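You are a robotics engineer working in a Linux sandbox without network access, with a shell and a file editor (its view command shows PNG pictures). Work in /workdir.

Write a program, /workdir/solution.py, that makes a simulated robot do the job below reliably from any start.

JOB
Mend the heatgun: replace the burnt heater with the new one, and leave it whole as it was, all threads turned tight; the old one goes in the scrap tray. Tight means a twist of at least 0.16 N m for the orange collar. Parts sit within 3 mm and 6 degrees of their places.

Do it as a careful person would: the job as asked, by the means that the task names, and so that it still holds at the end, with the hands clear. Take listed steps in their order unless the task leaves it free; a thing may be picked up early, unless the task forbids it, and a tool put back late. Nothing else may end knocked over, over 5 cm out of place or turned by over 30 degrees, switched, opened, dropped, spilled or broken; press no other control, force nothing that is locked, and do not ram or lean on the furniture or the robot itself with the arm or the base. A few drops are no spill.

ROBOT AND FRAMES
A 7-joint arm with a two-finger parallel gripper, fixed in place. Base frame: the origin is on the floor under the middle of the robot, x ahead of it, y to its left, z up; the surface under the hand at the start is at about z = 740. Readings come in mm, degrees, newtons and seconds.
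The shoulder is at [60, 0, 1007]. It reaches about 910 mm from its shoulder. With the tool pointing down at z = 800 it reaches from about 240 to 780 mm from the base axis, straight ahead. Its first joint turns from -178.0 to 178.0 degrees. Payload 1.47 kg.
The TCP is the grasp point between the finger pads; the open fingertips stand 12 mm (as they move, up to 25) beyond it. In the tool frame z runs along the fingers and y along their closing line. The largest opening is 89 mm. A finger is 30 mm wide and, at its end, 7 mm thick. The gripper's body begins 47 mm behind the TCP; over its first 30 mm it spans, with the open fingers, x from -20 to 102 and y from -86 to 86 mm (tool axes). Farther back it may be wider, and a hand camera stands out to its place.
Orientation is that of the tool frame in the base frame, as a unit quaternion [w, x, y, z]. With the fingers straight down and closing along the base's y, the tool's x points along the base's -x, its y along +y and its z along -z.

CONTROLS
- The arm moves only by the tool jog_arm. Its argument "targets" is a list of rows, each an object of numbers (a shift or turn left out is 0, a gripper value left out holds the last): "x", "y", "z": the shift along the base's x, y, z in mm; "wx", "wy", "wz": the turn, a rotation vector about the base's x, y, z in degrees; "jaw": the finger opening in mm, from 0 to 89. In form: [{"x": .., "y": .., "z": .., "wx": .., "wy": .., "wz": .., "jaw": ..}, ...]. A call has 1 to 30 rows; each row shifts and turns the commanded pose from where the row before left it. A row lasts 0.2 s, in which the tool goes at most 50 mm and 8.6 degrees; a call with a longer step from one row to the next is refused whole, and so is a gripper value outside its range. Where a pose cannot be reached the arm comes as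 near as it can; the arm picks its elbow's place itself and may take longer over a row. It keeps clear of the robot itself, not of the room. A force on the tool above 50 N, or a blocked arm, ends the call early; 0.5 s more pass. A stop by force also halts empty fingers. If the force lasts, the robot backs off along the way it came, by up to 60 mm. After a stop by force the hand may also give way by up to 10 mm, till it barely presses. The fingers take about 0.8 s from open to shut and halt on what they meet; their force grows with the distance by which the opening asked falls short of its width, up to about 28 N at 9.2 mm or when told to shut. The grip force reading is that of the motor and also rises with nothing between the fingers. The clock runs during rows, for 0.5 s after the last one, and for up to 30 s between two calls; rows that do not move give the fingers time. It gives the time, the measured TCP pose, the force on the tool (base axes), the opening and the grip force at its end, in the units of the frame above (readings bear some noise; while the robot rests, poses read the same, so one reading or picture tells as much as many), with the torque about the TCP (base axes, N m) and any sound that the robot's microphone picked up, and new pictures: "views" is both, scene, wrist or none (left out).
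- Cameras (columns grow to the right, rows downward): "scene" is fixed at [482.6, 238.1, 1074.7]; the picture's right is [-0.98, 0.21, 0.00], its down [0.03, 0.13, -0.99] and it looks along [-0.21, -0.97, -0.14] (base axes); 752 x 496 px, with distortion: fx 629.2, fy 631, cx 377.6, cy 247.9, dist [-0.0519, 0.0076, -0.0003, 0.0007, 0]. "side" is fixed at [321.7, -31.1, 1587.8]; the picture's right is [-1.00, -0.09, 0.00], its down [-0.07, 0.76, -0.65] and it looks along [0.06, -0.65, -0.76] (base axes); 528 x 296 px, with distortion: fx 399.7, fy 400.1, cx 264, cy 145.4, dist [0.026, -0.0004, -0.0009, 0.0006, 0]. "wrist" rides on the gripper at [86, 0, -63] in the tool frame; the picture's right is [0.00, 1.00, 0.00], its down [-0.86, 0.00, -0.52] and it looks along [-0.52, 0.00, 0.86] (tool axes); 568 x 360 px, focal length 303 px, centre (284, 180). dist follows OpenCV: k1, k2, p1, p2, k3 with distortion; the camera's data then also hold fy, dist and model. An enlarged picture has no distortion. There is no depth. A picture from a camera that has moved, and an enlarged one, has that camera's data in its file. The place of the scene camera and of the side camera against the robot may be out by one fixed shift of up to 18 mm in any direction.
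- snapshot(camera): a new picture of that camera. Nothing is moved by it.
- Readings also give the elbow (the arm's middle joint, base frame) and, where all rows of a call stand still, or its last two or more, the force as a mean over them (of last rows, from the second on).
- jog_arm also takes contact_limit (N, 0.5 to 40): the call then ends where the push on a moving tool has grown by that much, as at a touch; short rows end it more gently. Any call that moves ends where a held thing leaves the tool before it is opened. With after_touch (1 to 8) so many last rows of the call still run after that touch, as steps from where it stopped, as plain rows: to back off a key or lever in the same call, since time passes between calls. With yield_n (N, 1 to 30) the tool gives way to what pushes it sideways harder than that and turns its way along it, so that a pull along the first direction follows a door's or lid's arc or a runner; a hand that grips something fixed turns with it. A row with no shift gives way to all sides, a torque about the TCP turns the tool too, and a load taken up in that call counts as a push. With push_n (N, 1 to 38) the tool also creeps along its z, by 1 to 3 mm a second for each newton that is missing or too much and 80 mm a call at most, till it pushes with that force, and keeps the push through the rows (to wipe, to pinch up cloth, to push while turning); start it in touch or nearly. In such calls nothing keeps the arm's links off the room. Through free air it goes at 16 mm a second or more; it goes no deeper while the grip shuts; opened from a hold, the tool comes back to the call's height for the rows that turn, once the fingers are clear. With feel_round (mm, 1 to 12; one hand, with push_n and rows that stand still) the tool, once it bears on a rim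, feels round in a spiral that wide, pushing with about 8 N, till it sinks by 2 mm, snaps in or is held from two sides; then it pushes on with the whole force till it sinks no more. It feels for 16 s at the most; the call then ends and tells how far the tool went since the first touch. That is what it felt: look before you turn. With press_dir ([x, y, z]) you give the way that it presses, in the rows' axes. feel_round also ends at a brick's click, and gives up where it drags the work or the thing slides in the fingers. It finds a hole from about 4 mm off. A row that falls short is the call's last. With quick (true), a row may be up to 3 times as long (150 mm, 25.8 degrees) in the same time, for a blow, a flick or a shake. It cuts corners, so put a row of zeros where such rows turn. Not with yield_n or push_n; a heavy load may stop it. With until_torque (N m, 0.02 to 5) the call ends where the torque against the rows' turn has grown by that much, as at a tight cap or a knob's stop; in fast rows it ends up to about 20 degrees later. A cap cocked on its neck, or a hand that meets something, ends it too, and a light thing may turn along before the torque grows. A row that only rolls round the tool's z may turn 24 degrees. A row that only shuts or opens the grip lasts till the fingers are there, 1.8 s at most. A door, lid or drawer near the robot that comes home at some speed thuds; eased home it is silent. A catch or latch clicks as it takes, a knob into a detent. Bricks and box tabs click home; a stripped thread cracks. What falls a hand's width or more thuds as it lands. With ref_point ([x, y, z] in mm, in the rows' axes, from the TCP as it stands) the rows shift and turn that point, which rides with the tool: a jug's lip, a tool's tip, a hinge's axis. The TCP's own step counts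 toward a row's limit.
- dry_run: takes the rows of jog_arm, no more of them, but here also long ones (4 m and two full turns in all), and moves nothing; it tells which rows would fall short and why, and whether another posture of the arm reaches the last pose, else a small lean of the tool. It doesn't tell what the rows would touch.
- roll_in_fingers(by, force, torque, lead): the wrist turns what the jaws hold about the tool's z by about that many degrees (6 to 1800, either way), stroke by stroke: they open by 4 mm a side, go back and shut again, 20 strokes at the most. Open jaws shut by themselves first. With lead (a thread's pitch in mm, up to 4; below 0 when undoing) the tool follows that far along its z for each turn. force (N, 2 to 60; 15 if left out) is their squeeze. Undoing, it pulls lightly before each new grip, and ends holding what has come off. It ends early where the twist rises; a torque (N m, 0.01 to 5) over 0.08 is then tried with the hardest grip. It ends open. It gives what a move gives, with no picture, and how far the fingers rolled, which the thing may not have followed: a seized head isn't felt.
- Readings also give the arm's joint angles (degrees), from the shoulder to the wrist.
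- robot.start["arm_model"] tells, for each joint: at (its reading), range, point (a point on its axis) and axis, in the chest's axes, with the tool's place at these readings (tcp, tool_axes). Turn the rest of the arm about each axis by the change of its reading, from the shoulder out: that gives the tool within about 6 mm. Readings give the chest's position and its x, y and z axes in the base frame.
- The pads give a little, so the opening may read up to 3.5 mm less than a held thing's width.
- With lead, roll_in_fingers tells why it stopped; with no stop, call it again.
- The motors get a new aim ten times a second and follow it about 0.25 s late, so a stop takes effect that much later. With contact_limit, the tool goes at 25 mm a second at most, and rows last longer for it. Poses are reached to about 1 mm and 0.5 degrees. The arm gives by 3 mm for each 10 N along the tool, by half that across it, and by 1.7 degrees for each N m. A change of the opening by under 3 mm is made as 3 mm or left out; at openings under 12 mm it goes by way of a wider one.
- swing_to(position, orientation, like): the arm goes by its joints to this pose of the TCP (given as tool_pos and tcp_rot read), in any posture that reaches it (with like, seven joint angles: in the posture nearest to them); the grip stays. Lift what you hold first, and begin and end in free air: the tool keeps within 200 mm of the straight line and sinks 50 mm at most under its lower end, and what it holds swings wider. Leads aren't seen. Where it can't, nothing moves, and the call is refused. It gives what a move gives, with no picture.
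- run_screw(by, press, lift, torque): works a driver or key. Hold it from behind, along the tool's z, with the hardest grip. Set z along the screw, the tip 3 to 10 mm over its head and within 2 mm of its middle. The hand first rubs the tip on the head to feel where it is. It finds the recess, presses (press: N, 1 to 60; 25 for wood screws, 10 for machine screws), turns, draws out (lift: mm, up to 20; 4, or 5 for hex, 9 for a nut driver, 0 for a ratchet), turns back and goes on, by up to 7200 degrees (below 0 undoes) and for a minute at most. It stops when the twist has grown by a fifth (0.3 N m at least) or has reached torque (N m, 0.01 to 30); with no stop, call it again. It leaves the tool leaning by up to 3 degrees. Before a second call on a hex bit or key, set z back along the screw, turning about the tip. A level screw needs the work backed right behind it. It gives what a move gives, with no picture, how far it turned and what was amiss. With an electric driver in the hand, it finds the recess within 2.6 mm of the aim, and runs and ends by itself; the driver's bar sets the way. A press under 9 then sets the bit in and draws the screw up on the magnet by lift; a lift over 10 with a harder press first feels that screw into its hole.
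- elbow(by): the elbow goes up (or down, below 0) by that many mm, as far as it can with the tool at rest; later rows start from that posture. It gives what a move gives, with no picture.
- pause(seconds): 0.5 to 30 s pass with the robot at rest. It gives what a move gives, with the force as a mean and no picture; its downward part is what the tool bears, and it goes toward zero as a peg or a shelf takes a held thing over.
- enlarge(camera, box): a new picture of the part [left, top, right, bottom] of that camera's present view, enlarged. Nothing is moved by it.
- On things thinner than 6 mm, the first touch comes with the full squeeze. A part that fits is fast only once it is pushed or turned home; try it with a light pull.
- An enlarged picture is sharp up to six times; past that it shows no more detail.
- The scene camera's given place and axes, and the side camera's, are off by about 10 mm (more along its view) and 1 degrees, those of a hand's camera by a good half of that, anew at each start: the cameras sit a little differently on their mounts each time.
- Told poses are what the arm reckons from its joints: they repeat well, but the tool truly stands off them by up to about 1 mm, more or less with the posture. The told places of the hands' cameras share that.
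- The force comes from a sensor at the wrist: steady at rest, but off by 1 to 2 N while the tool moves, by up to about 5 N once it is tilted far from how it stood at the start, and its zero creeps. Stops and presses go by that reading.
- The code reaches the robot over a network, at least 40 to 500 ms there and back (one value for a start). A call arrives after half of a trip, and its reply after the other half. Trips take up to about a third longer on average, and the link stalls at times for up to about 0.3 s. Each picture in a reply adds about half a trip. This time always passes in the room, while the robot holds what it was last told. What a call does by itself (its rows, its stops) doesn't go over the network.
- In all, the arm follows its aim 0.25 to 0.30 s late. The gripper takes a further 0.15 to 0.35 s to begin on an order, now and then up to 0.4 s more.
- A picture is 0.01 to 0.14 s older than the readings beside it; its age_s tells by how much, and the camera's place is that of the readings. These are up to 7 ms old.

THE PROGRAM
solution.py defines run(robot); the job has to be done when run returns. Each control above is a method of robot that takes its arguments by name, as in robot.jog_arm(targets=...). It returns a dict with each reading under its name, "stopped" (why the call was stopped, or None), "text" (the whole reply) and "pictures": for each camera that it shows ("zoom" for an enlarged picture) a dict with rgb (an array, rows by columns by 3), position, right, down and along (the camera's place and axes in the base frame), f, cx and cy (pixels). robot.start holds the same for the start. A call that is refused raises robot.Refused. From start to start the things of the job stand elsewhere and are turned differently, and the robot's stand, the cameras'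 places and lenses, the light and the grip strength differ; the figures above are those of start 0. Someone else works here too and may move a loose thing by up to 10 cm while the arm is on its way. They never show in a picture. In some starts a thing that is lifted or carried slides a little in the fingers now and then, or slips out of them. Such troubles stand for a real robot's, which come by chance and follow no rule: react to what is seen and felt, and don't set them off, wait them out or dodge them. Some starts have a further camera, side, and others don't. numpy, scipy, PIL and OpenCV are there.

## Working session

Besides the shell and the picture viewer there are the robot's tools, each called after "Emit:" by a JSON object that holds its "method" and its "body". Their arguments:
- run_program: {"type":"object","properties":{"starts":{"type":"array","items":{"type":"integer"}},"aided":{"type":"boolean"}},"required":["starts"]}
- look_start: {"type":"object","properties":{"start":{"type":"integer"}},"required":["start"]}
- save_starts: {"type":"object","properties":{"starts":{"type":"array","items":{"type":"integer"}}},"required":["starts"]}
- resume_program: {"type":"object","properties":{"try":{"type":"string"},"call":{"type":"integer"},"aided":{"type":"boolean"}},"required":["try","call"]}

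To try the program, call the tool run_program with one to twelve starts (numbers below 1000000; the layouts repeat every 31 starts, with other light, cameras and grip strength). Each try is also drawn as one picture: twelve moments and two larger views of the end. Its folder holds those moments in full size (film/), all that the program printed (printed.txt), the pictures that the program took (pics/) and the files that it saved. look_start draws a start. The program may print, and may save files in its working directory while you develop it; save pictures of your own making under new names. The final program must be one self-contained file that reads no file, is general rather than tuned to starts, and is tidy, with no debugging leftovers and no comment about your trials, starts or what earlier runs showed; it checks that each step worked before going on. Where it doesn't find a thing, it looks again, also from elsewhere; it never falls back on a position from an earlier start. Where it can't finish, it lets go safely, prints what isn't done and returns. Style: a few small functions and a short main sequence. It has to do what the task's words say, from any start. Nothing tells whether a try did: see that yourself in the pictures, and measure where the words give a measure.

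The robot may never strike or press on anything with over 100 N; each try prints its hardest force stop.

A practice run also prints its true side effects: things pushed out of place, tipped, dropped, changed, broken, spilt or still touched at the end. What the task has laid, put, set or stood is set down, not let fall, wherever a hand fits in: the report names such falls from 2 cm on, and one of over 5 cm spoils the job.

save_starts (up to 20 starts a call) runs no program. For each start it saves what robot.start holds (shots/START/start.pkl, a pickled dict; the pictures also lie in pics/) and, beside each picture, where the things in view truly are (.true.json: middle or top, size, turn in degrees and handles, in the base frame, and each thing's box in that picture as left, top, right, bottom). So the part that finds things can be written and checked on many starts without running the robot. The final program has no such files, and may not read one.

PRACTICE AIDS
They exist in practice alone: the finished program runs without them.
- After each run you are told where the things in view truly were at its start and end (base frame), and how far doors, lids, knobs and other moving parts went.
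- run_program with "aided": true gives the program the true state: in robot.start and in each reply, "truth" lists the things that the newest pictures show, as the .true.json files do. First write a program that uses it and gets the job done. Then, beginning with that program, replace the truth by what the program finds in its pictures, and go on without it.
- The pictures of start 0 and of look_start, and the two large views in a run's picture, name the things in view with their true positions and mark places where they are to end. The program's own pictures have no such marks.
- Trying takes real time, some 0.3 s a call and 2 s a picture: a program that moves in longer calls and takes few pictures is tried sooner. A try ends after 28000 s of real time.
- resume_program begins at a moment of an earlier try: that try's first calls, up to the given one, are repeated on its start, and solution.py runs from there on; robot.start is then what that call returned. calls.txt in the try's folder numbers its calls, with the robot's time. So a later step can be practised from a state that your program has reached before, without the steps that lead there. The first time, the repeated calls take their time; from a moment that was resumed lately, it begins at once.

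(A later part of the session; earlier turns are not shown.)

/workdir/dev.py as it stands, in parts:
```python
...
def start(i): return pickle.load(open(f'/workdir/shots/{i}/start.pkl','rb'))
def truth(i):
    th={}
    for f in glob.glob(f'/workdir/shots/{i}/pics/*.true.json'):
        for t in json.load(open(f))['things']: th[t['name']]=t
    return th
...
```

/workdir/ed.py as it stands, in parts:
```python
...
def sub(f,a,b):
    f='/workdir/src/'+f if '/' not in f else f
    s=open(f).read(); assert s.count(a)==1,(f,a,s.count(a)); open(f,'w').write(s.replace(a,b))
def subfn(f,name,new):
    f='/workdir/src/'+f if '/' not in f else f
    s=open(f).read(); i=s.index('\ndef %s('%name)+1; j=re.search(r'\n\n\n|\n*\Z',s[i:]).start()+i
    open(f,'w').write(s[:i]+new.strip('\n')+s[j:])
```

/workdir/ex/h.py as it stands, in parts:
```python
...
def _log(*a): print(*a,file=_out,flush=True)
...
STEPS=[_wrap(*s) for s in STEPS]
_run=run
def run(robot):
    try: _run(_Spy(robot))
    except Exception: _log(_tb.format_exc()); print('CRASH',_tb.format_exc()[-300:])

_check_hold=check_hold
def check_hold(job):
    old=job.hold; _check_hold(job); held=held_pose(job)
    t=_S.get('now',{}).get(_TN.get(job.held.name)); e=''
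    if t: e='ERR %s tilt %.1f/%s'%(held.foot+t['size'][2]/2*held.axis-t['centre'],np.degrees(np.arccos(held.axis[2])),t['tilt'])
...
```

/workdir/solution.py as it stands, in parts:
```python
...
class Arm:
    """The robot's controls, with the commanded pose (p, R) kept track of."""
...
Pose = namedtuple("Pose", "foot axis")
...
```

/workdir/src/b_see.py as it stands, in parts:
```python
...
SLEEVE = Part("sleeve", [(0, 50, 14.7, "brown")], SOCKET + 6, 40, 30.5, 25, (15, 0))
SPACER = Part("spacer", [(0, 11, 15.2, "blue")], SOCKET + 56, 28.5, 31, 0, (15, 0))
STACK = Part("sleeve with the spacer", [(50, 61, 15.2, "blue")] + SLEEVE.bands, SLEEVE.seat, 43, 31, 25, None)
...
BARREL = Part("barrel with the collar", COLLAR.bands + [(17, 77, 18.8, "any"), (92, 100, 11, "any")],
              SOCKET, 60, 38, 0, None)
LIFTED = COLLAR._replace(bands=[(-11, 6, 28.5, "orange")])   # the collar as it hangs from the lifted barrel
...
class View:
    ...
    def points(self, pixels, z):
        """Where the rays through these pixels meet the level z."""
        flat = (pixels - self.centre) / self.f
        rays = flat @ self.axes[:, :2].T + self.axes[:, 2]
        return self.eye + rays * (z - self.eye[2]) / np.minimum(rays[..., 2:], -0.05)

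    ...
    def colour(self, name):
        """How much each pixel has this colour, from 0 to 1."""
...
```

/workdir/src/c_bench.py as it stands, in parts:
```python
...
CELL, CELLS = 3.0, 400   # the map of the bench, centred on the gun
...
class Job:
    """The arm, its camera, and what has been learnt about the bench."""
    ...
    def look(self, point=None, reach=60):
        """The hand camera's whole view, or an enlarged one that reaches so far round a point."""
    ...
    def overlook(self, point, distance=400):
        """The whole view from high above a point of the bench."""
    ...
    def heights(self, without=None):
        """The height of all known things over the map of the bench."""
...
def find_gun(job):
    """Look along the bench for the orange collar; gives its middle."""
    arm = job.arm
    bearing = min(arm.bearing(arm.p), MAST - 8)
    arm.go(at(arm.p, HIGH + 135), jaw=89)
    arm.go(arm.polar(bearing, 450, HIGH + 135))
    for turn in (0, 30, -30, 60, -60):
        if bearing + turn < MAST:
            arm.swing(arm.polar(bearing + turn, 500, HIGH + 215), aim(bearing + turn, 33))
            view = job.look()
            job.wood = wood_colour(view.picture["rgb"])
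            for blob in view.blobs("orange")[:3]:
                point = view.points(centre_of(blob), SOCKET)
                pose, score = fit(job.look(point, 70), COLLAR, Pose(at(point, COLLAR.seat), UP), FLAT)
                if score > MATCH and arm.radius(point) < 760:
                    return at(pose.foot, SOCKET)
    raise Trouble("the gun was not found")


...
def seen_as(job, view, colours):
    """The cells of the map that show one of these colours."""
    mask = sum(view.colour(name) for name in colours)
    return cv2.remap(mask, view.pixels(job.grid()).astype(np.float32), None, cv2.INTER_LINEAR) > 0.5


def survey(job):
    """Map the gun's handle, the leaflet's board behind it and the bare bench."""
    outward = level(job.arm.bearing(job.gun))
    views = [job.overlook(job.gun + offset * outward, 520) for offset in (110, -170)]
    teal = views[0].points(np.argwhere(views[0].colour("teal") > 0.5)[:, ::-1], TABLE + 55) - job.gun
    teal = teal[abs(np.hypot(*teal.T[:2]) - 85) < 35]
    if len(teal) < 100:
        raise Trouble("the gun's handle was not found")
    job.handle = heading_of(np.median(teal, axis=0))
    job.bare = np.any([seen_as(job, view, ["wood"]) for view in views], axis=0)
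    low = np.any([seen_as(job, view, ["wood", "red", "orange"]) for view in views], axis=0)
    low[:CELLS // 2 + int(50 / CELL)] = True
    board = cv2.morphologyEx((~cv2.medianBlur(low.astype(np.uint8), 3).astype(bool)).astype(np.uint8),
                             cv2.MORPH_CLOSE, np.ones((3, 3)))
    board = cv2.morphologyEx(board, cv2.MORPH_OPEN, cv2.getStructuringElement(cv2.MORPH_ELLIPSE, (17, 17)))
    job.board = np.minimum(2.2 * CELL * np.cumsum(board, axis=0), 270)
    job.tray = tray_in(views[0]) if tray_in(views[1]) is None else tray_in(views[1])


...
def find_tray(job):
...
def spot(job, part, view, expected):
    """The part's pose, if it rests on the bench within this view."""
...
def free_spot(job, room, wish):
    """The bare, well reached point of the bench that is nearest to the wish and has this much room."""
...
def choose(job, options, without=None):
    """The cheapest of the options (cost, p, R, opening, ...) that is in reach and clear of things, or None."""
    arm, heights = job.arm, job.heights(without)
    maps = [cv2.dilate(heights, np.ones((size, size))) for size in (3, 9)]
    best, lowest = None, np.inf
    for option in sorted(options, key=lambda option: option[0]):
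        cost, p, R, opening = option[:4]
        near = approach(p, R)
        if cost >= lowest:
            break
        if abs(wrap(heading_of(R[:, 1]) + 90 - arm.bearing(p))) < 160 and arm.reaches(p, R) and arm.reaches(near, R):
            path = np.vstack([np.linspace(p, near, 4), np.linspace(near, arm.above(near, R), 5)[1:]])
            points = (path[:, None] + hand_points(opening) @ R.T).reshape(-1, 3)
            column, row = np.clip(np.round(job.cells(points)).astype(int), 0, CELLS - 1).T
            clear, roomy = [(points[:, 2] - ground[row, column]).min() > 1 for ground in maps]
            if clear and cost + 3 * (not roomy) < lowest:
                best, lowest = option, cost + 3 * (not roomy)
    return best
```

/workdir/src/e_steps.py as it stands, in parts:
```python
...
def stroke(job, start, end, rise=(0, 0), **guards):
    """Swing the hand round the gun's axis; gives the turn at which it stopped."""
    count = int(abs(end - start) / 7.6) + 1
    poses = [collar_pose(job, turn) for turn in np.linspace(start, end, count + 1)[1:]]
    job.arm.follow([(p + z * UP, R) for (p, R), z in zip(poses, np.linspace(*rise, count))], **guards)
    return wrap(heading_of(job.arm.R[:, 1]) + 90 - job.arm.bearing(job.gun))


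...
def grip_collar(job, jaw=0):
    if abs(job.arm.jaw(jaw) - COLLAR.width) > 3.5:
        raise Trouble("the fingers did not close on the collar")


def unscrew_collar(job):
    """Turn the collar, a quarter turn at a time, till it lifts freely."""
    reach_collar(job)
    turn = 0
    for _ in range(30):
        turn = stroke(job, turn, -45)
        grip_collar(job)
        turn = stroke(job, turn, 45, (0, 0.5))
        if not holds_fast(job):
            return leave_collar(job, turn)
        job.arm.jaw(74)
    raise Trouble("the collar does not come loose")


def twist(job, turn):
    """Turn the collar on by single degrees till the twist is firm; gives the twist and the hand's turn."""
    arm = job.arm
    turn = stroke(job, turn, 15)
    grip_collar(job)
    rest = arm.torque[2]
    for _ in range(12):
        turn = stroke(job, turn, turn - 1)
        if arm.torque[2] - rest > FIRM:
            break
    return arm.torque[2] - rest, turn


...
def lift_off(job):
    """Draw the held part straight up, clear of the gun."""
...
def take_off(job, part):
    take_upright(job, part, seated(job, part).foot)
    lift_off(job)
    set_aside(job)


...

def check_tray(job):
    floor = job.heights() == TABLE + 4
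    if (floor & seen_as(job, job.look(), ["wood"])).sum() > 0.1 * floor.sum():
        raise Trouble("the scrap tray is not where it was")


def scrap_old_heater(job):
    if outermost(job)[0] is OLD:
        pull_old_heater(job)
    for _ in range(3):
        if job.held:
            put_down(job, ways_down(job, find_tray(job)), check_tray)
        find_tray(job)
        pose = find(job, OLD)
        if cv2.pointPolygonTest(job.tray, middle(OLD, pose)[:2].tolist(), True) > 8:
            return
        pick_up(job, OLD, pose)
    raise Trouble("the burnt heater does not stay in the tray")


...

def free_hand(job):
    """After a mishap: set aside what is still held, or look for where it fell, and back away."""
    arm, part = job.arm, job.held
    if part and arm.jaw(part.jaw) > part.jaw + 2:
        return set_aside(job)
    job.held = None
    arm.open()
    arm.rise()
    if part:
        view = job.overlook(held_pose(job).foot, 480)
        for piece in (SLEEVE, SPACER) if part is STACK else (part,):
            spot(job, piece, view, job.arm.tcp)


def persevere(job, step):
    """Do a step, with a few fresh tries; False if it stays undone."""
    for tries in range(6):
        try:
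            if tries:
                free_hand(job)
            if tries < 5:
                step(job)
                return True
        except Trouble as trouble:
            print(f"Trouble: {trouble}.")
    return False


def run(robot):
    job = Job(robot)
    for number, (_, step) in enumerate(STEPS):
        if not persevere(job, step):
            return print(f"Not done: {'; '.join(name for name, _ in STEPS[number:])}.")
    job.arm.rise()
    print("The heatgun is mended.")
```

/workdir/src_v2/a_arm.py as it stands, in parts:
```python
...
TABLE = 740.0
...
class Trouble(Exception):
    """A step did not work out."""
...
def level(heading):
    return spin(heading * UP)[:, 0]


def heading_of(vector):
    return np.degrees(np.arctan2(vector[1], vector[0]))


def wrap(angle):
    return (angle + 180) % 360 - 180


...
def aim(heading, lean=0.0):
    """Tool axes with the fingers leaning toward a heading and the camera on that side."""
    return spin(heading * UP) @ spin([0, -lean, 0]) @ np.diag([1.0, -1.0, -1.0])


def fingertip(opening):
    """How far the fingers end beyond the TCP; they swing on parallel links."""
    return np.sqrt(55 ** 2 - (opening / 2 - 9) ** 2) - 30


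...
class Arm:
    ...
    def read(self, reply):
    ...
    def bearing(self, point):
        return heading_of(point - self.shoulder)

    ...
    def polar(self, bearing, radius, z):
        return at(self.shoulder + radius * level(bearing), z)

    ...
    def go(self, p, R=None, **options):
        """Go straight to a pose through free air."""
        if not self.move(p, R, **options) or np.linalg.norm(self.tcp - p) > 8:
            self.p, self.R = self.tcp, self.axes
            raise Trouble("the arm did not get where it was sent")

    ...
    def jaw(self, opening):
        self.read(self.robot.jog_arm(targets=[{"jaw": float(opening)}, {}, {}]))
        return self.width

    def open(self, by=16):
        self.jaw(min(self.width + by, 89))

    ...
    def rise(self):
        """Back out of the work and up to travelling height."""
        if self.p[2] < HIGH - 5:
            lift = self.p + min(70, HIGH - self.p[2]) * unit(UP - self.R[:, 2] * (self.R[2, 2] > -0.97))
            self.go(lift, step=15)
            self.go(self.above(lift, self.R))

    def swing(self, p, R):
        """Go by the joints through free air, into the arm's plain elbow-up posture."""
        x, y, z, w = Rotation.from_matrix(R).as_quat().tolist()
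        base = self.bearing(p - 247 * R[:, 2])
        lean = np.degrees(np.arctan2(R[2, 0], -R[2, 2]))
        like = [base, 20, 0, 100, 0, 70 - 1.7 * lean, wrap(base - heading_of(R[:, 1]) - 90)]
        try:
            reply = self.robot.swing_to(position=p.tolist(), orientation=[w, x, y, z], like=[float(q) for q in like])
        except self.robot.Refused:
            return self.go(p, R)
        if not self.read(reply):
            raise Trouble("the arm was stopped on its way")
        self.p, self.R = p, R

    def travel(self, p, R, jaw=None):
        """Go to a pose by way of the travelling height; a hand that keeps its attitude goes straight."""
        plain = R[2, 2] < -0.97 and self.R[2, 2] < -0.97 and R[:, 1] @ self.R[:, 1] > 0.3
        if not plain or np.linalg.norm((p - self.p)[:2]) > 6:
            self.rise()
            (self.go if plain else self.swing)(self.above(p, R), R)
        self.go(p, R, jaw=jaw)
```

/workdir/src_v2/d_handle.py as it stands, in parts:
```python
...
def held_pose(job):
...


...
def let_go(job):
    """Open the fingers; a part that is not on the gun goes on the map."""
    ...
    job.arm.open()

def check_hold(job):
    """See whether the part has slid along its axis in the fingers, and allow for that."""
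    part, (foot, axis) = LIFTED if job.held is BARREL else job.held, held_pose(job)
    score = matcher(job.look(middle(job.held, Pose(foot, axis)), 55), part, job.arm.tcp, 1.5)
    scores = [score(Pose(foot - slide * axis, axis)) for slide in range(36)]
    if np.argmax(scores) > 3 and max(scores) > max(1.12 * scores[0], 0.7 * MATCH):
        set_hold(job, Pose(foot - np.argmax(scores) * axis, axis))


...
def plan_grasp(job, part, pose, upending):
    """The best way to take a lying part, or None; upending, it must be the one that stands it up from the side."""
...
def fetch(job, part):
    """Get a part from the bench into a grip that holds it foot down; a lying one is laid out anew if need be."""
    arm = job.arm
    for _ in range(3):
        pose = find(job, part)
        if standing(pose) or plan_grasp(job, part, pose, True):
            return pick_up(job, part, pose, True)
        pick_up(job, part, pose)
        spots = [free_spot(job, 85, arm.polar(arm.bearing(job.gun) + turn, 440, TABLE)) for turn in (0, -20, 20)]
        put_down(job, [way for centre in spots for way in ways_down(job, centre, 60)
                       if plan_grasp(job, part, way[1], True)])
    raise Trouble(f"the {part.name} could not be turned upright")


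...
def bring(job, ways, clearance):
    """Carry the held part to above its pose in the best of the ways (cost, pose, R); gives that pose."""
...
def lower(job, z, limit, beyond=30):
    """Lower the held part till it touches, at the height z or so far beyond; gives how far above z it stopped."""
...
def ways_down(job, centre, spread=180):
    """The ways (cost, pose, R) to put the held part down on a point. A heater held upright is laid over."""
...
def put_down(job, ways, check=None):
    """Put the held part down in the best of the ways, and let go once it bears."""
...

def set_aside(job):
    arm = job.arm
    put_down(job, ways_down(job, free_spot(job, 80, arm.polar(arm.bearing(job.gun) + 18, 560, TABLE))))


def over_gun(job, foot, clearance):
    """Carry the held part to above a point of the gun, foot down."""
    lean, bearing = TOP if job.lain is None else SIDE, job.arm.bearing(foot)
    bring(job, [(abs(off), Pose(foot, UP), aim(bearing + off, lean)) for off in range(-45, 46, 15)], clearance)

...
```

```bash
cd /workdir && for n in 16 13 18; do awk '/STEP tighten/,0' runs/028_start$n/out.txt | grep -v "  state" | sed 's/q\[[-0-9,]*\]//; s/  */ /g' | cut -c1-150 | tail -17 | head -14; echo; done; grep -h "lower<put_down" runs/028*/out.txt | grep -c STOP;  grep -h "lower<put_down" runs/028*/out.txt | grep STOP | grep -o 'p\[[^]]*\] F\[[^]]*\].* w[0-9.]*' | awk '{print}' | sed 's/p\[ *[-0-9.]* *[-0-9.]* *//; s/F.* w/ w/' | sort -k2 | tr '\n' ' '
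```

```text
 #380 677s stroke<tighten_collar p[134.2 623.4 840.7] F[-2. 1. 2.3] Tz-0.04 w57.2 
 #381 679s jaw<tighten_collar p[134.2 623.9 840.1] F[ 0. 0.3 -0.4] Tz-0.03 w74.0 
 #382 682s stroke<tighten_collar p[145.7 622. 842. ] F[ 0. 0.5 -0.4] Tz0.01 w73.5 
 #383 684s jaw<grip_collar p[144.9 622.2 841.8] F[ 0. 0.4 -0.4] Tz0.00 w57.2 
 #384 688s stroke<tighten_collar p[134.2 623.4 841.5] F[-0.5 -1.4 3.6] Tz0.13 w57.2 
 #385 689s jaw<tighten_collar p[135.1 623.8 839.9] F[-0.7 0.2 -0.5] Tz-0.10 w73.5 
 #386 692s stroke<twist p[141.6 620.3 840.4] F[-0.3 0.3 -0.6] Tz-0.07 w73.5 
 #387 694s jaw<grip_collar p[141.4 621.3 841.5] F[-0.7 0.4 -0.4] Tz-0.07 w57.2 
 #388 695s stroke<twist p[141.3 621.3 841.5] F[ 0.4 0.8 -0.7] Tz0.18 w57.2 
 #389 696s stroke<twist p[141.1 621.3 841.5] F[ 0.2 0.6 -0.4] Tz0.16 w57.2 
 #390 697s stroke<twist p[141. 621.3 841.5] F[ 3.8 1.1 -0.2] Tz1.16 w57.2 
 #391 698s jaw<leave_collar p[140.6 620.7 841.8] F[-0.3 0.4 -0.5] Tz-0.05 w73.5 
 #392 699s stroke<leave_collar p[139.7 620.3 840.9] F[-0.3 0.6 -0.2] Tz-0.08 w73.5 
 #393 702s leave_collar<tighten_collar p[129.2 541.1 894.1] F[-0.6 0.1 -0.5] Tz-0.11 w73.5 

 #384 657s stroke<tighten_collar p[144.6 621.2 841.1] F[-0.3 -0.9 1.1] Tz-0.09 w73.6 
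 #385 659s jaw<grip_collar p[145.1 621.4 842. ] F[ 0. -0.9 0.9] Tz-0.07 w57.5 
 #386 662s stroke<tighten_collar p[134.1 623.2 841.5] F[-1.5 1.8 4.9] Tz0.13 w57.3 
 #387 665s jaw<tighten_collar p[134.1 623.3 841.5] F[-0.3 -0.8 0.7] Tz0.06 w73.6 
 #388 668s stroke<tighten_collar p[145.1 621.5 841.6] F[-0.3 -1.2 1. ] Tz-0.12 w73.6 
 #389 670s jaw<grip_collar p[145.3 621.4 841.4] F[-0.2 -1.1 0.9] Tz-0.12 w57.5 
 #390 674s stroke<tighten_collar p[134.3 623.4 841. ] F[-0.6 0.8 2.3] Tz0.12 w57.3 STOP stopped in row 12: the torque grew by the amount asked; the co
 #391 676s jaw<tighten_collar p[134.3 623.4 841.1] F[-0.2 -1. 0.7] Tz0.08 w73.6 
 #392 678s stroke<twist p[140.7 619.8 842. ] F[-0.5 -0.8 1.1] Tz-0.06 w73.6 
 #393 680s jaw<grip_collar p[141.4 619.6 841.6] F[-0.2 -1. 0.9] Tz-0.25 w57.5 
 #394 680s stroke<twist p[141.3 619.6 841.6] F[1.2 0.1 0.8] Tz0.75 w57.5 
 #395 682s jaw<leave_collar p[141.2 619.6 841.6] F[-0.3 -1. 1. ] Tz-0.07 w74.1 
 #396 683s stroke<leave_collar p[139.5 620.2 841.6] F[-0.5 -1. 0.8] Tz-0.03 w74.1 
 #397 685s leave_collar<tighten_collar p[129.5 539.4 894.2] F[-0.2 -0.9 0.9] Tz-0.01 w74.1 

 #387 687s stroke<tighten_collar p[ 621.1 -194.5 841.4] F[0.5 0.8 1.5] Tz-0.08 w74.1 
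 #388 689s jaw<grip_collar p[ 621.1 -194.1 841.7] F[0.3 0.8 1.6] Tz-0.09 w57.5 
 #389 692s stroke<tighten_collar p[ 624.5 -183.7 841.2] F[2.1 2.5 2.4] Tz-0.35 w57.5 
 #390 694s jaw<tighten_collar p[ 624.4 -183.7 840.4] F[ 0.8 3.1 -0.1] Tz-0.29 w74.1 
 #391 698s stroke<tighten_collar p[ 621.5 -194.3 841.3] F[0.5 0.7 1.5] Tz-0.05 w74.1 
 #392 700s jaw<grip_collar p[ 620.9 -194.2 841.4] F[0.2 0.7 1.6] Tz-0.07 w57.5 
 #393 703s stroke<tighten_collar p[ 624.5 -183.8 841. ] F[-3. 4.3 3.5] Tz0.18 w57.5 
 #394 705s jaw<tighten_collar p[ 624.5 -184. 840. ] F[1. 3.2 0. ] Tz-0.33 w74.1 
 #395 708s stroke<twist p[ 620.2 -190.3 841.4] F[0.9 1.7 1.6] Tz-0.26 w74.1 
 #396 710s jaw<grip_collar p[ 620.3 -190.2 841.9] F[0.5 1.7 1.6] Tz-0.25 w57.5 
 #397 711s stroke<twist p[ 620.3 -190.2 841.9] F[0.8 0.9 1.2] Tz0.12 w57.3 
 #398 713s jaw<leave_collar p[ 620.3 -190.1 841.9] F[0.4 1.8 1.5] Tz-0.26 w73.6 
 #399 714s stroke<leave_collar p[ 621.3 -188.9 841.5] F[0.3 2. 1.1] Tz-0.29 w73.6 
 #400 716s leave_collar<tighten_collar p[ 544. -162.7 893.7] F[0.5 2.3 1.1] Tz-0.33 w73.6 

47
761.5]  w 762.3]  w 763.9]  w 766.3]  w 767.5]  w 767.5]  w 769.7]  w 770.7]  w 771.6]  w 771.7]  w 772.6]  w 778.2]  w 778.3]  w 778.4]  w 778.5]  w 778.5]  w 778.7]  w 778.8]  w 778.8]  w 779.4]  w 780.9]  w 782.6]  w 782.6]  w 782.8]  w 782.9]  w 782.9]  w 783.1]  w 783.1]  w 783.3]  w 783.5]  w 783.6]  w 783.7]  w 791.6]  w 799.5]  w 799.6]  w 799.7]  w 799.8]  w 799.9]  w 799.9]  w 800.1]  w 800.2]  w 800.4]  w 800.4]  w 802.3]  w 783. ]  w 800. ]  w 801. ]  w 
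```

```bash
cd /workdir && python3 - <<'EOF'
import sys; sys.path.insert(0,'/workdir')
from ed import *
s=open('src/a_arm.py').read()
i=s.index('    def swing(self, p, R):'); j=s.index('    def travel(')
s=s[:i]+'''    def swing(self, p, R):
        """Go by the joints through free air, into the arm's plain elbow-up posture; False if there is no way."""
        x, y, z, w = Rotation.from_matrix(R).as_quat().tolist()
        base = self.bearing(p - 247 * R[:, 2])
        lean = np.degrees(np.arctan2(R[2, 0], -R[2, 2]))
        like = [base, 20, 0, 100, 0, 70 - 1.7 * lean, wrap(base - facing(R))]
        try:
            reply = self.robot.swing_to(position=p.tolist(), orientation=[w, x, y, z], like=[float(q) for q in like])
        except self.robot.Refused:
            return False
        if not self.read(reply):
            raise Trouble("the arm was stopped on its way")
        self.p, self.R = p, R
        return True

    def cross(self, p, R):
        """Go far through free air; where that takes no single swing, the hand leans only once it is there."""
        if not self.swing(p, R):
            self.swing(p, aim(facing(R), 25))
            self.go(p, R)

'''+s[j:]
s=s.replace('(self.go if plain else self.swing)(','(self.go if plain else self.cross)(')
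s=s.replace('''def fingertip(opening):''','''def facing(R):
    """The heading of the hand, as `aim` takes it."""
    return heading_of(R[:, 1]) + 90


def fingertip(opening):''')
open('src/a_arm.py','w').write(s)
sub('c_bench.py','arm.swing(arm.polar(bearing + turn, 500','arm.cross(arm.polar(bearing + turn, 500')
sub('c_bench.py','wrap(heading_of(R[:, 1]) + 90 - arm.bearing(p))','wrap(facing(R) - arm.bearing(p))')
sub('e_steps.py','wrap(heading_of(job.arm.R[:, 1]) + 90 - job.arm.bearing(job.gun))','wrap(facing(job.arm.R) - job.arm.bearing(job.gun))')
sub('e_steps.py','''    grip_collar(job)
    rest = arm.torque[2]
''','''    rest = arm.torque[2]
    grip_collar(job)
    rest = max(rest, arm.torque[2])
''')
sub('b_see.py','SOCKET, 60, 38, 0, None)','SOCKET, 60, 38, 0, (30.5, 9))')
subfn('d_handle.py','put_down','''
def set_down(job, target):
    """Lower the held part to its target on the bench, and let go once it bears."""
    if lower(job, target.foot[2], 3) > (7 if target.axis[2] > 0.99 else 15):
        raise Trouble(f"something is in the way of the {job.held.name}")
    let_go(job)
''')
subfn('d_handle.py','set_aside','''
def set_aside(job):
    """Put the held part on a free place of the bench."""
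    arm, ways = job.arm, []
    for rank, (turn, radius) in enumerate(((18, 560), (0, 440), (-20, 440), (20, 440))):
        centre = free_spot(job, 80, arm.polar(arm.bearing(job.gun) + turn, radius, TABLE))
        ways += [(cost + 4 * rank, pose, R) for cost, pose, R in ways_down(job, centre)]
    set_down(job, bring(job, ways, 45))
''')
sub('d_handle.py','''        put_down(job, [way for centre in spots for way in ways_down(job, centre, 60)
                       if plan_grasp(job, part, way[1], True)])
''','''        ways = [way for centre in spots for way in ways_down(job, centre, 60) if plan_grasp(job, part, way[1], True)]
        set_down(job, bring(job, ways, 45))
''')
sub('d_handle.py','''    """See whether the part has slid along its axis in the fingers, and allow for that."""
''','''    """See whether the part has slid along its axis in the fingers, and allow for that."""
    if job.arm.width < job.held.jaw + 2:
        raise Trouble(f"the {job.held.name} slipped out of the fingers")
''')
subfn('e_steps.py','check_tray','''
def lay_in_tray(job):
    """Lay the held part in the scrap tray, once the tray is seen to be still under it."""
    for _ in range(3):
        target = bring(job, ways_down(job, find_tray(job)), 55)
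        floor = job.heights() == TABLE + 4
        if (floor & seen_as(job, job.look(), ["wood"])).sum() < 0.1 * floor.sum():
            return set_down(job, target)
    raise Trouble("the scrap tray is not where it was")
''')
sub('e_steps.py','put_down(job, ways_down(job, find_tray(job)), check_tray)','lay_in_tray(job)')
subfn('e_steps.py','free_hand','''
def free_hand(job):
    """After a mishap: back away and look the bench over; set aside what is held, or see where it fell."""
    arm, part = job.arm, job.held
    lost = part and arm.jaw(part.jaw) < part.jaw + 2
    if lost or not part:
        job.held = None
        arm.open()
    arm.rise()
    if lost:
        look_for_fallen(job, part, held_pose(job).foot)
    if job.held:
        map_bench(job)
        set_aside(job)
''')
sub('e_steps.py','''def free_hand(job):''','''def look_for_fallen(job, part, point):
    view = job.overlook(point, 480)
    if not spot(job, part, view, point) and part is STACK:
        spot(job, SLEEVE, view, point)
        spot(job, SPACER, view, point)


def free_hand(job):''')
subfn('e_steps.py','persevere','''
def persevere(job, step):
    """Do a step, with a few fresh tries; False if it stays undone."""
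    for tries in range(6):
        try:
            if tries:
                free_hand(job)
            if tries < 5:
                step(job)
                return True
        except (Trouble, job.robot.Refused) as trouble:
            print(f"Trouble: {trouble}.")
    return False


def back_off(job):
    """Take the hand clear; whatever it still holds is first lowered till it bears."""
    try:
        if job.held:
            lower(job, TABLE, 3)
            let_go(job)
        job.arm.rise()
    except (Trouble, job.robot.Refused) as trouble:
        print(f"Trouble: {trouble}.")
''')
subfn('e_steps.py','run','''
def run(robot):
    job, left = Job(robot), list(STEPS)
    while left and persevere(job, left[0][1]):
        left.pop(0)
    back_off(job)
    print(f"Not done: {'; '.join(name for name, _ in left)}." if left else "The heatgun is mended.")
''')
subfn('c_bench.py','survey','''
def map_bench(job):
    """Map the gun's handle, the leaflet's board behind it, the bare bench and the tray."""
    outward = level(job.arm.bearing(job.gun))
    views = [job.overlook(job.gun + offset * outward, 520) for offset in (110, -170)]
    if job.handle is None:
        job.handle = handle_in(job, views[0])
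        low = np.any([seen_as(job, view, ["wood", "red", "orange"]) for view in views], axis=0)
        low[:CELLS // 2 + int(50 / CELL)] = True
        board = 1 - cv2.medianBlur(low.astype(np.uint8), 3)
        board = cv2.morphologyEx(board, cv2.MORPH_CLOSE, np.ones((3, 3)))
        board = cv2.morphologyEx(board, cv2.MORPH_OPEN, cv2.getStructuringElement(cv2.MORPH_ELLIPSE, (17, 17)))
        job.board = np.minimum(2.2 * CELL * np.cumsum(board, axis=0), 270)
    job.bare = np.any([seen_as(job, view, ["wood"]) for view in views], axis=0)
    for corners in map(tray_in, views):
        job.tray = job.tray if corners is None else corners


def handle_in(job, view):
    """The heading of the gun's teal handle."""
    teal = view.points(np.argwhere(view.colour("teal") > 0.5)[:, ::-1], TABLE + 55) - job.gun
    teal = teal[abs(np.hypot(*teal.T[:2]) - 85) < 35]
    if len(teal) < 100:
        raise Trouble("the gun's handle was not found")
    return heading_of(np.median(teal, axis=0))
''')
sub('e_steps.py','    survey(job)\n','    map_bench(job)\n')
EOF
grep -n "put_down\|survey\|check_tray" src/*.py; sh mk.sh ex/h.py
```

```text
(no output)
```

```bash
cd /workdir && python3 - <<'EOF'
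import sys; sys.path.insert(0,'/workdir')
from ed import *
subfn('d_handle.py','let_go','''
def at_gun(job):
    return np.linalg.norm((held_pose(job).foot - job.gun)[:2]) < 20


def let_go(job):
    """Open the fingers; a part that is not on the gun goes on the map."""
    if not at_gun(job):
        job.places[job.held.name] = job.held, held_pose(job)
    job.held = None
    job.arm.open()
''')
sub('e_steps.py','''        arm.open()
    arm.rise()
''','''        arm.open()
    elif at_gun(job):
        lift_off(job)
    arm.rise()
''')
EOF
cat > ex/inj.py <<'EOF'

# ======== injected mishaps (development only), chosen by the heater's start position
_PLAN=__PLAN__
_I=dict(todo=None,count={})
def _todo(job):
    if _I['todo'] is None:
        c=np.array([t for t in job.robot.start['truth'] if t['name']=='heater'][0]['centre'][:2]) if any(t['name']=='heater' for t in job.robot.start['truth']) else np.array(_S['truth']['heater']['centre'][:2])
        _I['todo']=[list(p) for xy,ps in _PLAN if np.linalg.norm(c-xy)<4 for p in ps]; _log('PLAN',_I['todo'])
    return _I['todo']
def _due(kind,job,name):
    if job is None or job.bare is None: return None
    for p in _todo(job):
        if p[0]==kind and name.startswith(p[1]):
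            p[2]-=1
            if p[2]==0: _log('INJECT',p); return p
_go=Arm.go
def _drop(job,loud):
    a=job.arm; a.robot.jog_arm(targets=[{'jaw':float(a.width+25)}]); a.read(a.robot.jog_arm(targets=[{},{},{},{},{'jaw':float(job.held.jaw)},{},{},{},{},{},{}]))
    if loud: raise Trouble('the part slipped out of the fingers')
def go(self,p,R=None,**k):
    _go(self,p,R,**k); job=_S['job']
    if job and job.held:
        fr=_sys._getframe(1).f_code.co_name
        if fr=='rise' and k and _due('rise',job,job.held.name): _drop(job,True)
        if fr=='travel' and 'jaw' in k and _due('arrive',job,job.held.name): _drop(job,False)
        if fr=='travel' and 'jaw' not in k and _due('high',job,job.held.name): _drop(job,True)
Arm.go=go
_press=press
def press(job,force):
    if _due('press',job,job.held.name): raise Trouble('injected')
    _press(job,force)
_feel=feel_down
def feel_down(job,*a):
    _feel(job,*a)
    if _due('feel',job,job.held.name): raise Trouble('injected')
_find=find
def find(job,part):
    pose=_find(job,part)
    if _due('shift',job,part.name):
        pose=Pose(pose.foot+[35,-35,0],pose.axis); job.places[part.name]=part,pose
    return pose
_find_tray=find_tray
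def find_tray(job):
    c=_find_tray(job)
    if _due('tray',job,''): job.tray=(job.tray+[30,-30]).astype(np.float32); c=c+[30,-30,0]
    return c
EOF
cat > mkinj.py <<'EOF'
import sys,os
from dev import truth
plan=eval(sys.argv[1])
P=[(truth(n%31)['heater']['centre'][:2],ps) for n,ps in plan.items()]
open('/tmp/inj.py','w').write(open('ex/inj.py').read().replace('__PLAN__',repr(P)))
os.system('sh mk.sh "ex/h.py /tmp/inj.py"')
EOF
python3 mkinj.py "{25:[('rise','sleeve with',2)],26:[('high','sleeve with',1)],27:[('rise','new',1)],28:[('arrive','new',2)],29:[('arrive','burnt',1)],30:[('arrive','barrel',1)],3:[('rise','barrel',1)],4:[('press','new',1)],5:[('tray','',1),('shift','new',2),('shift','barrel',1)],6:[('feel','barrel',2),('feel','sleeve',1)]}"; tail -48 solution.py | head -8 | cut -c1-300
```

```text
    if t: e='ERR %s tilt %.1f/%s'%(held.foot+t['size'][2]/2*held.axis-t['centre'],np.degrees(np.arccos(held.axis[2])),t['tilt'])
    _log('  check_hold','SLID %.0f'%np.linalg.norm(old.foot-job.hold.foot) if old is not job.hold else '',job.held.name,e)

# ======== injected mishaps (development only), chosen by the heater's start position
_PLAN=[([303.0, 504.0], [('rise', 'sleeve with', 2)]), ([285.0, 695.0], [('high', 'sleeve with', 1)]), ([560.0, -75.0], [('rise', 'new', 1)]), ([69.0, 689.0], [('arrive', 'new', 2)]), ([408.0, 675.0], [('arrive', 'burnt', 1)]), ([117.0, 774.0], [('arrive', 'barrel', 1)]), ([819.0, 288.0], [('rise', 
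_I=dict(todo=None,count={})
def _todo(job):
    if _I['todo'] is None:
```

Emit:
{"method": "run_program", "body": {"starts": [25,26,27,28,29,30,3,4,5,6], "aided": true}}

```text
start 25: the program ran to its end; ended at 542 s after 363 calls; force stops 0; side effects: none; picture: runs/029_start25/film.png
truly, at the start (base frame, mm): steel barrel middle [190.0, 628.0, 878.0], turned 0.0 degrees; heater middle [303.0, 504.0, 753.0], turned 139.0 degrees; orange collar middle [190.0, 628.0, 829.0], turned 0.0 degrees; gun scrap top [499.0, 697.0, 744.0], turned 27.0 degrees
truly, at the end (base frame, mm): brown sleeve middle [-25.0, 639.0, 765.0], turned 4.0 degrees; blue spacer middle [-36.0, 755.0, 745.0], turned 166.0 degrees; steel barrel middle [-1.0, 557.0, 790.0], turned 18.0 degrees; heater middle [198.0, 711.0, 753.0], turned 93.0 degrees; orange collar middle [-1.0, 557.0, 749.0], turned 106.0 degrees; burnt heater middle [501.0, 689.0, 757.0], turned -9.0 degrees; gun scrap top [499.0, 697.0, 744.0], turned 27.0 degrees; leaflet middle [161.0, 848.0, 873.0], turned -9.0 degrees; scrap tray middle [499.0, 697.0, 755.0], turned 27.0 degrees
Trouble: the part slipped out of the fingers.
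Trouble: the sleeve is not where it was.
Trouble: the parts do not sit on the gun as they should.
Trouble: the parts do not sit on the gun as they should.
Trouble: the parts do not sit on the gun as they should.
Not done: put the sleeve, the spacer and the barrel back; tighten the collar.

start 26: the program ran to its end; ended at 579 s after 410 calls; force stops 1, the hardest at 84 N; side effects: none; picture: runs/029_start26/film.png
truly, at the start (base frame, mm): steel barrel middle [90.0, 628.0, 878.0], turned 0.0 degrees; heater middle [285.0, 695.0, 753.0], turned 20.0 degrees; orange collar middle [90.0, 628.0, 829.0], turned 0.0 degrees; gun scrap top [337.0, 525.0, 744.0], turned -1.0 degrees
truly, at the end (base frame, mm): brown sleeve middle [13.0, 497.0, 765.0], turned 18.0 degrees; blue spacer middle [33.0, 516.0, 756.0], turned -40.0 degrees; steel barrel middle [-88.0, 541.0, 790.0], turned 18.0 degrees; heater middle [97.0, 628.0, 863.0], turned -74.0 degrees; orange collar middle [-88.0, 542.0, 749.0], turned 104.0 degrees; burnt heater middle [335.0, 530.0, 757.0], turned -30.0 degrees; gun scrap top [337.0, 525.0, 744.0], turned -1.0 degrees; scrap tray middle [337.0, 525.0, 755.0], turned -1.0 degrees; leaflet middle [73.0, 950.0, 873.0], turned -5.0 degrees
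Trouble: the part slipped out of the fingers.
Trouble: the sleeve with the spacer was not found.
Trouble: the arm did not get where it was sent.
Trouble: the arm did not get where it was sent.
Trouble: the sleeve is not where it was.
Trouble: the arm did not get where it was sent.
Not done: put the sleeve, the spacer and the barrel back; tighten the collar.

start 27: the program ran to its end; ended at 729 s after 428 calls; force stops 0; side effects: none; picture: runs/029_start27/film.png
truly, at the start (base frame, mm): steel barrel middle [628.0, -190.0, 878.0], turned -90.0 degrees; heater middle [560.0, -75.0, 753.0], turned -66.0 degrees; orange collar middle [628.0, -190.0, 829.0], turned -90.0 degrees; gun scrap top [780.0, -305.0, 744.0], turned 70.0 degrees
truly, at the end (base frame, mm): steel barrel middle [628.0, -190.0, 878.0], turned -90.0 degrees; heater middle [628.0, -190.0, 856.0], turned -138.0 degrees; orange collar middle [628.0, -190.0, 829.0], turned 7.0 degrees; burnt heater middle [768.0, -296.0, 757.0], turned -117.0 degrees; gun scrap top [780.0, -305.0, 744.0], turned 70.0 degrees; scrap tray middle [780.0, -305.0, 755.0], turned 70.0 degrees
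Trouble: the part slipped out of the fingers.
The collar is tight: 0.38 N m.
The heatgun is mended.

start 28: the program ran to its end; ended at 782 s after 467 calls; force stops 0; side effects: none; picture: runs/029_start28/film.png
truly, at the start (base frame, mm): steel barrel middle [140.0, 628.0, 878.0], turned 0.0 degrees; heater middle [69.0, 689.0, 753.0], turned 64.0 degrees; orange collar middle [140.0, 628.0, 829.0], turned 0.0 degrees; gun scrap top [370.0, 627.0, 744.0], turned 1.0 degrees
truly, at the end (base frame, mm): steel barrel middle [141.0, 628.0, 878.0], turned 1.0 degrees; heater middle [140.0, 628.0, 856.0], turned 105.0 degrees; orange collar middle [140.0, 628.0, 829.0], turned 97.0 degrees; burnt heater middle [360.0, 629.0, 757.0], turned 6.0 degrees; gun scrap top [370.0, 628.0, 744.0], turned 1.0 degrees; scrap tray middle [370.0, 628.0, 755.0], turned 1.0 degrees
Trouble: the new heater slipped out of the fingers.
The collar is tight: 0.78 N m.
The heatgun is mended.

start 29: the program ran to its end; ended at 784 s after 457 calls; force stops 0; side effects: none; picture: runs/029_start29/film.png
truly, at the start (base frame, mm): steel barrel middle [140.0, 628.0, 878.0], turned 0.0 degrees; heater middle [408.0, 675.0, 753.0], turned -97.0 degrees; orange collar middle [140.0, 628.0, 829.0], turned 0.0 degrees; gun scrap top [427.0, 512.0, 744.0], turned 8.0 degrees; scrap tray middle [427.0, 512.0, 755.0], turned 8.0 degrees
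truly, at the end (base frame, mm): steel barrel middle [140.0, 627.0, 878.0], turned 2.0 degrees; heater middle [140.0, 628.0, 856.0], turned -118.0 degrees; orange collar middle [140.0, 628.0, 829.0], turned 93.0 degrees; burnt heater middle [432.0, 516.0, 757.0], turned -30.0 degrees; gun scrap top [427.0, 512.0, 744.0], turned 8.0 degrees; scrap tray middle [427.0, 512.0, 755.0], turned 8.0 degrees
Trouble: the burnt heater slipped out of the fingers.
The collar is tight: 0.82 N m.
The heatgun is mended.

start 30: the program ran to its end; ended at 322 s after 187 calls; force stops 0; side effects: none; picture: runs/029_start30/film.png
truly, at the start (base frame, mm): steel barrel middle [-10.0, 628.0, 878.0], turned 0.0 degrees; heater middle [117.0, 774.0, 753.0], turned -173.0 degrees; orange collar middle [-10.0, 628.0, 829.0], turned 0.0 degrees; gun scrap top [272.0, 656.0, 744.0], turned 3.0 degrees; scrap tray middle [272.0, 656.0, 755.0], turned 3.0 degrees
truly, at the end (base frame, mm): brown sleeve middle [-10.0, 629.0, 859.0], turned -2.0 degrees; blue spacer middle [-10.0, 629.0, 890.0], turned -2.0 degrees; steel barrel middle [-152.0, 445.0, 763.0], turned -66.0 degrees; heater middle [117.0, 774.0, 753.0], turned -173.0 degrees; orange collar middle [-131.0, 464.0, 768.0], turned 133.0 degrees; burnt heater middle [-10.0, 628.0, 856.0], turned 0.0 degrees; gun scrap top [272.0, 656.0, 744.0], turned 3.0 degrees
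Trouble: the barrel with the collar does not come off.
Trouble: the barrel with the collar does not come off.
Trouble: the barrel with the collar does not come off.
Trouble: the barrel with the collar does not come off.
Trouble: the barrel with the collar slipped out of the fingers.
Not done: take the barrel, the sleeve and the spacer off; put the burnt heater in the scrap tray; fit the new heater; put the sleeve, the spacer and the barrel back; tighten the collar.

start 3: the program ran to its end; ended at 774 s after 452 calls; force stops 0; side effects: none; picture: runs/029_start3/film.png
truly, at the start (base frame, mm): steel barrel middle [508.0, 451.0, 878.0], turned -45.0 degrees; heater middle [819.0, 288.0, 753.0], turned 75.0 degrees; orange collar middle [508.0, 451.0, 829.0], turned -45.0 degrees; gun scrap top [613.0, 227.0, 744.0], turned -82.0 degrees
truly, at the end (base frame, mm): steel barrel middle [507.0, 451.0, 878.0], turned -45.0 degrees; heater middle [508.0, 451.0, 856.0], turned -157.0 degrees; orange collar middle [508.0, 451.0, 829.0], turned -35.0 degrees; burnt heater middle [598.0, 234.0, 757.0], turned -65.0 degrees; gun scrap top [613.0, 227.0, 744.0], turned -82.0 degrees; scrap tray middle [613.0, 227.0, 755.0], turned -82.0 degrees; leaflet middle [670.0, 612.0, 873.0], turned -48.0 degrees
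Trouble: the part slipped out of the fingers.
Trouble: the barrel with the collar does not come off.
Trouble: the barrel with the collar does not come off.
Trouble: the barrel with the collar does not come off.
The collar is tight: 0.38 N m.
The heatgun is mended.

start 4: the program ran to its end; ended at 848 s after 450 calls; force stops 0; side effects: none; picture: runs/029_start4/film.png
truly, at the start (base frame, mm): steel barrel middle [678.0, -140.0, 878.0], turned -90.0 degrees; heater middle [769.0, -403.0, 753.0], turned 46.0 degrees; orange collar middle [678.0, -140.0, 829.0], turned -90.0 degrees; gun scrap top [553.0, -369.0, 744.0], turned -104.0 degrees
truly, at the end (base frame, mm): steel barrel middle [677.0, -140.0, 878.0], turned -82.0 degrees; heater middle [678.0, -140.0, 856.0], turned 141.0 degrees; orange collar middle [678.0, -140.0, 829.0], turned -68.0 degrees; burnt heater middle [556.0, -371.0, 757.0], turned -130.0 degrees; gun scrap top [553.0, -369.0, 744.0], turned -104.0 degrees; scrap tray middle [553.0, -369.0, 755.0], turned -104.0 degrees; leaflet middle [946.0, -43.0, 873.0], turned -107.0 degrees
Trouble: injected.
The collar is tight: 0.43 N m.
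The heatgun is mended.

start 5: the program ran to its end; ended at 705 s after 446 calls; force stops 0; side effects: none; picture: runs/029_start5/film.png
truly, at the start (base frame, mm): steel barrel middle [90.0, 628.0, 878.0], turned 0.0 degrees; heater middle [431.0, 753.0, 753.0], turned -154.0 degrees; orange collar middle [90.0, 628.0, 829.0], turned 0.0 degrees; gun scrap top [412.0, 619.0, 744.0], turned -5.0 degrees
truly, at the end (base frame, mm): steel barrel middle [90.0, 628.0, 878.0], turned 2.0 degrees; heater middle [90.0, 628.0, 856.0], turned -97.0 degrees; orange collar middle [90.0, 628.0, 829.0], turned -48.0 degrees; burnt heater middle [413.0, 615.0, 757.0], turned -34.0 degrees; gun scrap top [412.0, 620.0, 744.0], turned -5.0 degrees; scrap tray middle [412.0, 620.0, 755.0], turned -5.0 degrees
Trouble: the new heater is not where it was.
Trouble: the barrel with the collar is not where it was.
The collar is tight: 0.36 N m.
The heatgun is mended.

start 6: the program ran to its end; ended at 744 s after 460 calls; force stops 0; side effects: none; picture: runs/029_start6/film.png
truly, at the start (base frame, mm): steel barrel middle [90.0, 628.0, 878.0], turned 0.0 degrees; heater middle [330.0, 649.0, 753.0], turned -129.0 degrees; orange collar middle [90.0, 628.0, 829.0], turned 0.0 degrees; gun scrap top [259.0, 471.0, 744.0], turned 29.0 degrees
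truly, at the end (base frame, mm): steel barrel middle [90.0, 629.0, 878.0], turned 4.0 degrees; heater middle [90.0, 628.0, 856.0], turned -116.0 degrees; orange collar middle [90.0, 628.0, 829.0], turned 6.0 degrees; burnt heater middle [258.0, 479.0, 757.0], turned 7.0 degrees; gun scrap top [259.0, 471.0, 744.0], turned 29.0 degrees; scrap tray middle [259.0, 471.0, 755.0], turned 29.0 degrees; leaflet middle [99.0, 878.0, 873.0], turned -11.0 degrees
Trouble: injected.
Trouble: injected.
Trouble: the barrel with the collar does not come off.
The collar is tight: 0.97 N m.
The heatgun is mended.
```

```bash
cd /workdir && f(){ grep -v "  state\|  fit" | sed 's/q\[[-0-9,]*\]//; s/  */ /g; s/STOP stopped in row/STOP/; s/: the force on the tool changed.*//' | cut -c1-${W:-130}; }; awk '/STEP unscrew/,/STEP put the burnt/' runs/029_start30/out.txt | f | awk 'NR>78' | head -70
```

```text
 #109 199s stroke<unscrew_collar p[ -4. 623.8 842.2] F[-0.1 -1.7 -0.1] Tz-0.08 w56.7 
 #110 200s holds_fast<unscrew_collar p[ -3.8 624. 846. ] F[ 0.2 -1.1 0. ] Tz-0.09 w56.7 
 #111 201s holds_fast<unscrew_collar p[ -4.2 623.7 842.3] F[-0.2 -1. -0.4] Tz-0.12 w56.7 
 #112 202s jaw<leave_collar p[ -4.1 623.7 842.3] F[-0.2 -1. -0.1] Tz-0.13 w74.0 
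 #113 205s stroke<leave_collar p[ -9.1 620.7 840.4] F[ 1.5 -0.1 0. ] Tz0.21 w74.0 
 #114 208s leave_collar<unscrew_collar p[ -0.3 541.6 894.6] F[ 1.3 -0.2 -0.2] Tz0.18 w74.0 
STEP take the barrel, the sleeve and the spacer off call 114 t 207.8
 #115 209s rise<travel p[ 3.8 502. 952.4] F[ 1.3 -0.2 -0.1] Tz0.17 w74.0 
 #116 211s rise<travel p[ 5.1 492.2 1015.5] F[1.3 0.1 0.2] Tz0.18 w74.0 
 #117 215s swing<cross p[ -10. 628.6 1014.6] F[0.2 0.2 0.1] Tz0.00 w74.0 
 #118 216s travel<outermost p[-10.1 628.7 963.8] F[0.2 0.5 0.3] Tz0.01 w69.9 
 outermost ('barrel with the collar', array([-0.1, -0.9, -9. ]))
 #120 218s take_upright<take_off p[ -9.9 628.3 963.3] F[ 0.3 0.6 -0.1] Tz0.00 w55.9 
 #121 222s take_upright<take_off p[-10.3 628.1 887.7] F[ 0. 0.3 -0.1] Tz0.01 w55.9 
 #122 224s jaw<close_on p[ -9.5 628.5 887.8] F[ 0. 0.2 -0.1] Tz0.01 w37.5 
 #123 226s lift_off<take_off p[-10.1 628.1 894.2] F[ 0.4 0.2 -1.6] Tz0.00 w37.5 STOP 5
 #124 227s lower<lift_off p[-10.2 628.8 887.9] F[0.3 0. 0.4] Tz0.00 w37.5 STOP 5
 #125 229s jaw<open p[-10.2 628.8 887.9] F[0.3 0.3 0. ] Tz0.00 w53.7 
TROUBLE Trouble the barrel with the collar does not come off
 #126 230s jaw<open p[ -9.7 627.9 887.8] F[0.1 0.2 0.1] Tz0.00 w69.7 
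 #127 232s rise<free_hand p[ -9.9 628.7 958.6] F[0.2 0.5 0.1] Tz-0.01 w69.7 
 #128 233s rise<free_hand p[ -9.8 628. 1014.6] F[-0.2 0.4 -0.2] Tz0.00 w69.7 
STEP take the barrel, the sleeve and the spacer off call 128 t 233.2
 #129 234s travel<outermost p[ -9.1 627.6 963.9] F[0.1 0.3 0.4] Tz0.00 w69.7 
 outermost ('barrel with the collar', array([-0.2, -0.6, -9. ]))
 #131 236s take_upright<take_off p[ -9.2 627.4 963.5] F[0.1 0.5 0.2] Tz0.01 w55.6 
 #132 240s take_upright<take_off p[ -9.6 627.7 887.7] F[0.1 0.2 0. ] Tz0.00 w55.6 
 #133 240s settle<take_upright p[-10.1 628.5 888. ] F[0.2 0.3 0.2] Tz0.00 w55.6 
 #134 243s jaw<close_on p[-10.3 628.6 888. ] F[0.1 0.6 0.4] Tz0.00 w37.5 
 #135 244s lift_off<take_off p[-10. 627.6 894.6] F[ 0.1 0.7 -1.6] Tz0.00 w37.3 STOP 5
 #136 246s lower<lift_off p[-10.1 628.6 888.5] F[0.2 0.2 0.6] Tz0.00 w37.3 STOP 6
 #137 247s jaw<open p[-10.1 628.6 888.5] F[0.2 0.4 0.3] Tz0.00 w53.7 
TROUBLE Trouble the barrel with the collar does not come off
 #138 249s jaw<open p[-10. 628.6 888.5] F[0. 0.4 0.1] Tz0.00 w69.7 
 #139 251s rise<free_hand p[ -9.8 628. 958.8] F[0.3 0.3 0. ] Tz0.00 w69.7 
 #140 252s rise<free_hand p[ -9.4 627.9 1014.9] F[0.1 0.6 0. ] Tz0.00 w69.7 
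STEP take the barrel, the sleeve and the spacer off call 140 t 252.0
 #141 253s travel<outermost p[ -9.5 627.4 963.2] F[0.1 0.3 0.4] Tz0.00 w69.7 
 outermost ('barrel with the collar', array([ 0.2, -1.1, -9. ]))
 #143 255s take_upright<take_off p[ -9.7 627.5 962.9] F[0.1 0.2 0. ] Tz0.00 w55.6 
 #144 259s take_upright<take_off p[ -9.9 628.1 887.6] F[-0.1 0.2 0.2] Tz-0.01 w55.6 
 #145 260s jaw<close_on p[ -9.8 628. 887.9] F[-0.3 0.1 0.1] Tz-0.01 w37.3 
 #146 262s lift_off<take_off p[ -9.8 627.2 894.1] F[ 0.2 0.9 -2. ] Tz0.00 w37.3 STOP 5
 #147 264s lower<lift_off p[-10.1 628.2 888.1] F[0.3 0. 0.1] Tz0.01 w37.3 STOP 6
 #148 265s jaw<open p[-10.1 628.2 888. ] F[0.2 0.1 0.2] Tz0.00 w53.7 
TROUBLE Trouble the barrel with the collar does not come off
 #149 267s jaw<open p[-10.1 628.2 888.1] F[0.2 0.3 0.2] Tz0.00 w69.7 
 #150 268s rise<free_hand p[ -9.5 627.1 958.4] F[0.1 0.2 0.2] Tz0.00 w69.7 
 #151 270s rise<free_hand p[ -9.7 627.2 1014.4] F[ 0. 0.4 -0.1] Tz0.00 w69.7 
STEP take the barrel, the sleeve and the spacer off call 151 t 269.5
 #152 271s travel<outermost p[-10. 627.6 963.8] F[0.1 0.5 0.7] Tz-0.01 w69.7 
 outermost ('barrel with the collar', array([-0.5, -1.4, -9. ]))
 #154 272s take_upright<take_off p[ -9.7 627.8 962.9] F[0.2 0.3 0.3] Tz0.01 w55.6 
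 #155 276s take_upright<take_off p[ -9.5 627.7 887.1] F[0.1 0.3 0.6] Tz0.00 w55.6 
 #156 277s settle<take_upright p[-10.1 628.6 888.5] F[0.1 0. 0.2] Tz0.00 w55.6 
 #157 277s settle<take_upright p[ -9.6 627.9 888.4] F[0. 0.1 0.2] Tz0.00 w55.6 
 #158 278s settle<take_upright p[ -9.9 628.1 888.2] F[0.1 0.2 0.3] Tz0.00 w55.6 
 #159 280s jaw<close_on p[ -9.9 628.1 888.2] F[0.1 0.1 0.2] Tz0.00 w37.3 
 #160 282s lift_off<take_off p[ -9.9 628. 895. ] F[-0.3 0.2 -0.7] Tz-0.01 w37.3 STOP 5
 #161 283s lower<lift_off p[-10. 628.2 888.3] F[ 0.1 -0.6 1. ] Tz0.00 w37.3 STOP 7
 #162 285s jaw<open p[-10. 628.2 888.3] F[ 0.1 -0.1 0.2] Tz0.00 w53.7 
TROUBLE Trouble the barrel with the collar does not come off
 #163 287s jaw<open p[-10. 628.2 888.3] F[0.1 0. 0.3] Tz0.00 w69.7 
 #164 288s rise<free_hand p[-10.2 627.9 958.5] F[0.3 0.1 0. ] Tz0.00 w69.7 
 #165 289s rise<free_hand p[ -9.9 627.9 1014.5] F[0. 0.3 0.1] Tz-0.01 w69.7 
STEP take the barrel, the sleeve and the spacer off call 165 t 289.4
 #166 290s travel<outermost p[-10. 628.6 962.4] F[0.1 0. 0.2] Tz0.00 w69.7 
 outermost ('barrel with the collar', array([ 0.5, -0.7, -9. ]))
 #168 292s take_upright<take_off p[-10.1 628.5 962.1] F[0. 0.2 0.1] Tz0.00 w55.6 
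 #169 296s take_upright<take_off p[-10.3 627.9 887. ] F[0.3 0.2 0.3] Tz0.00 w55.6 
```

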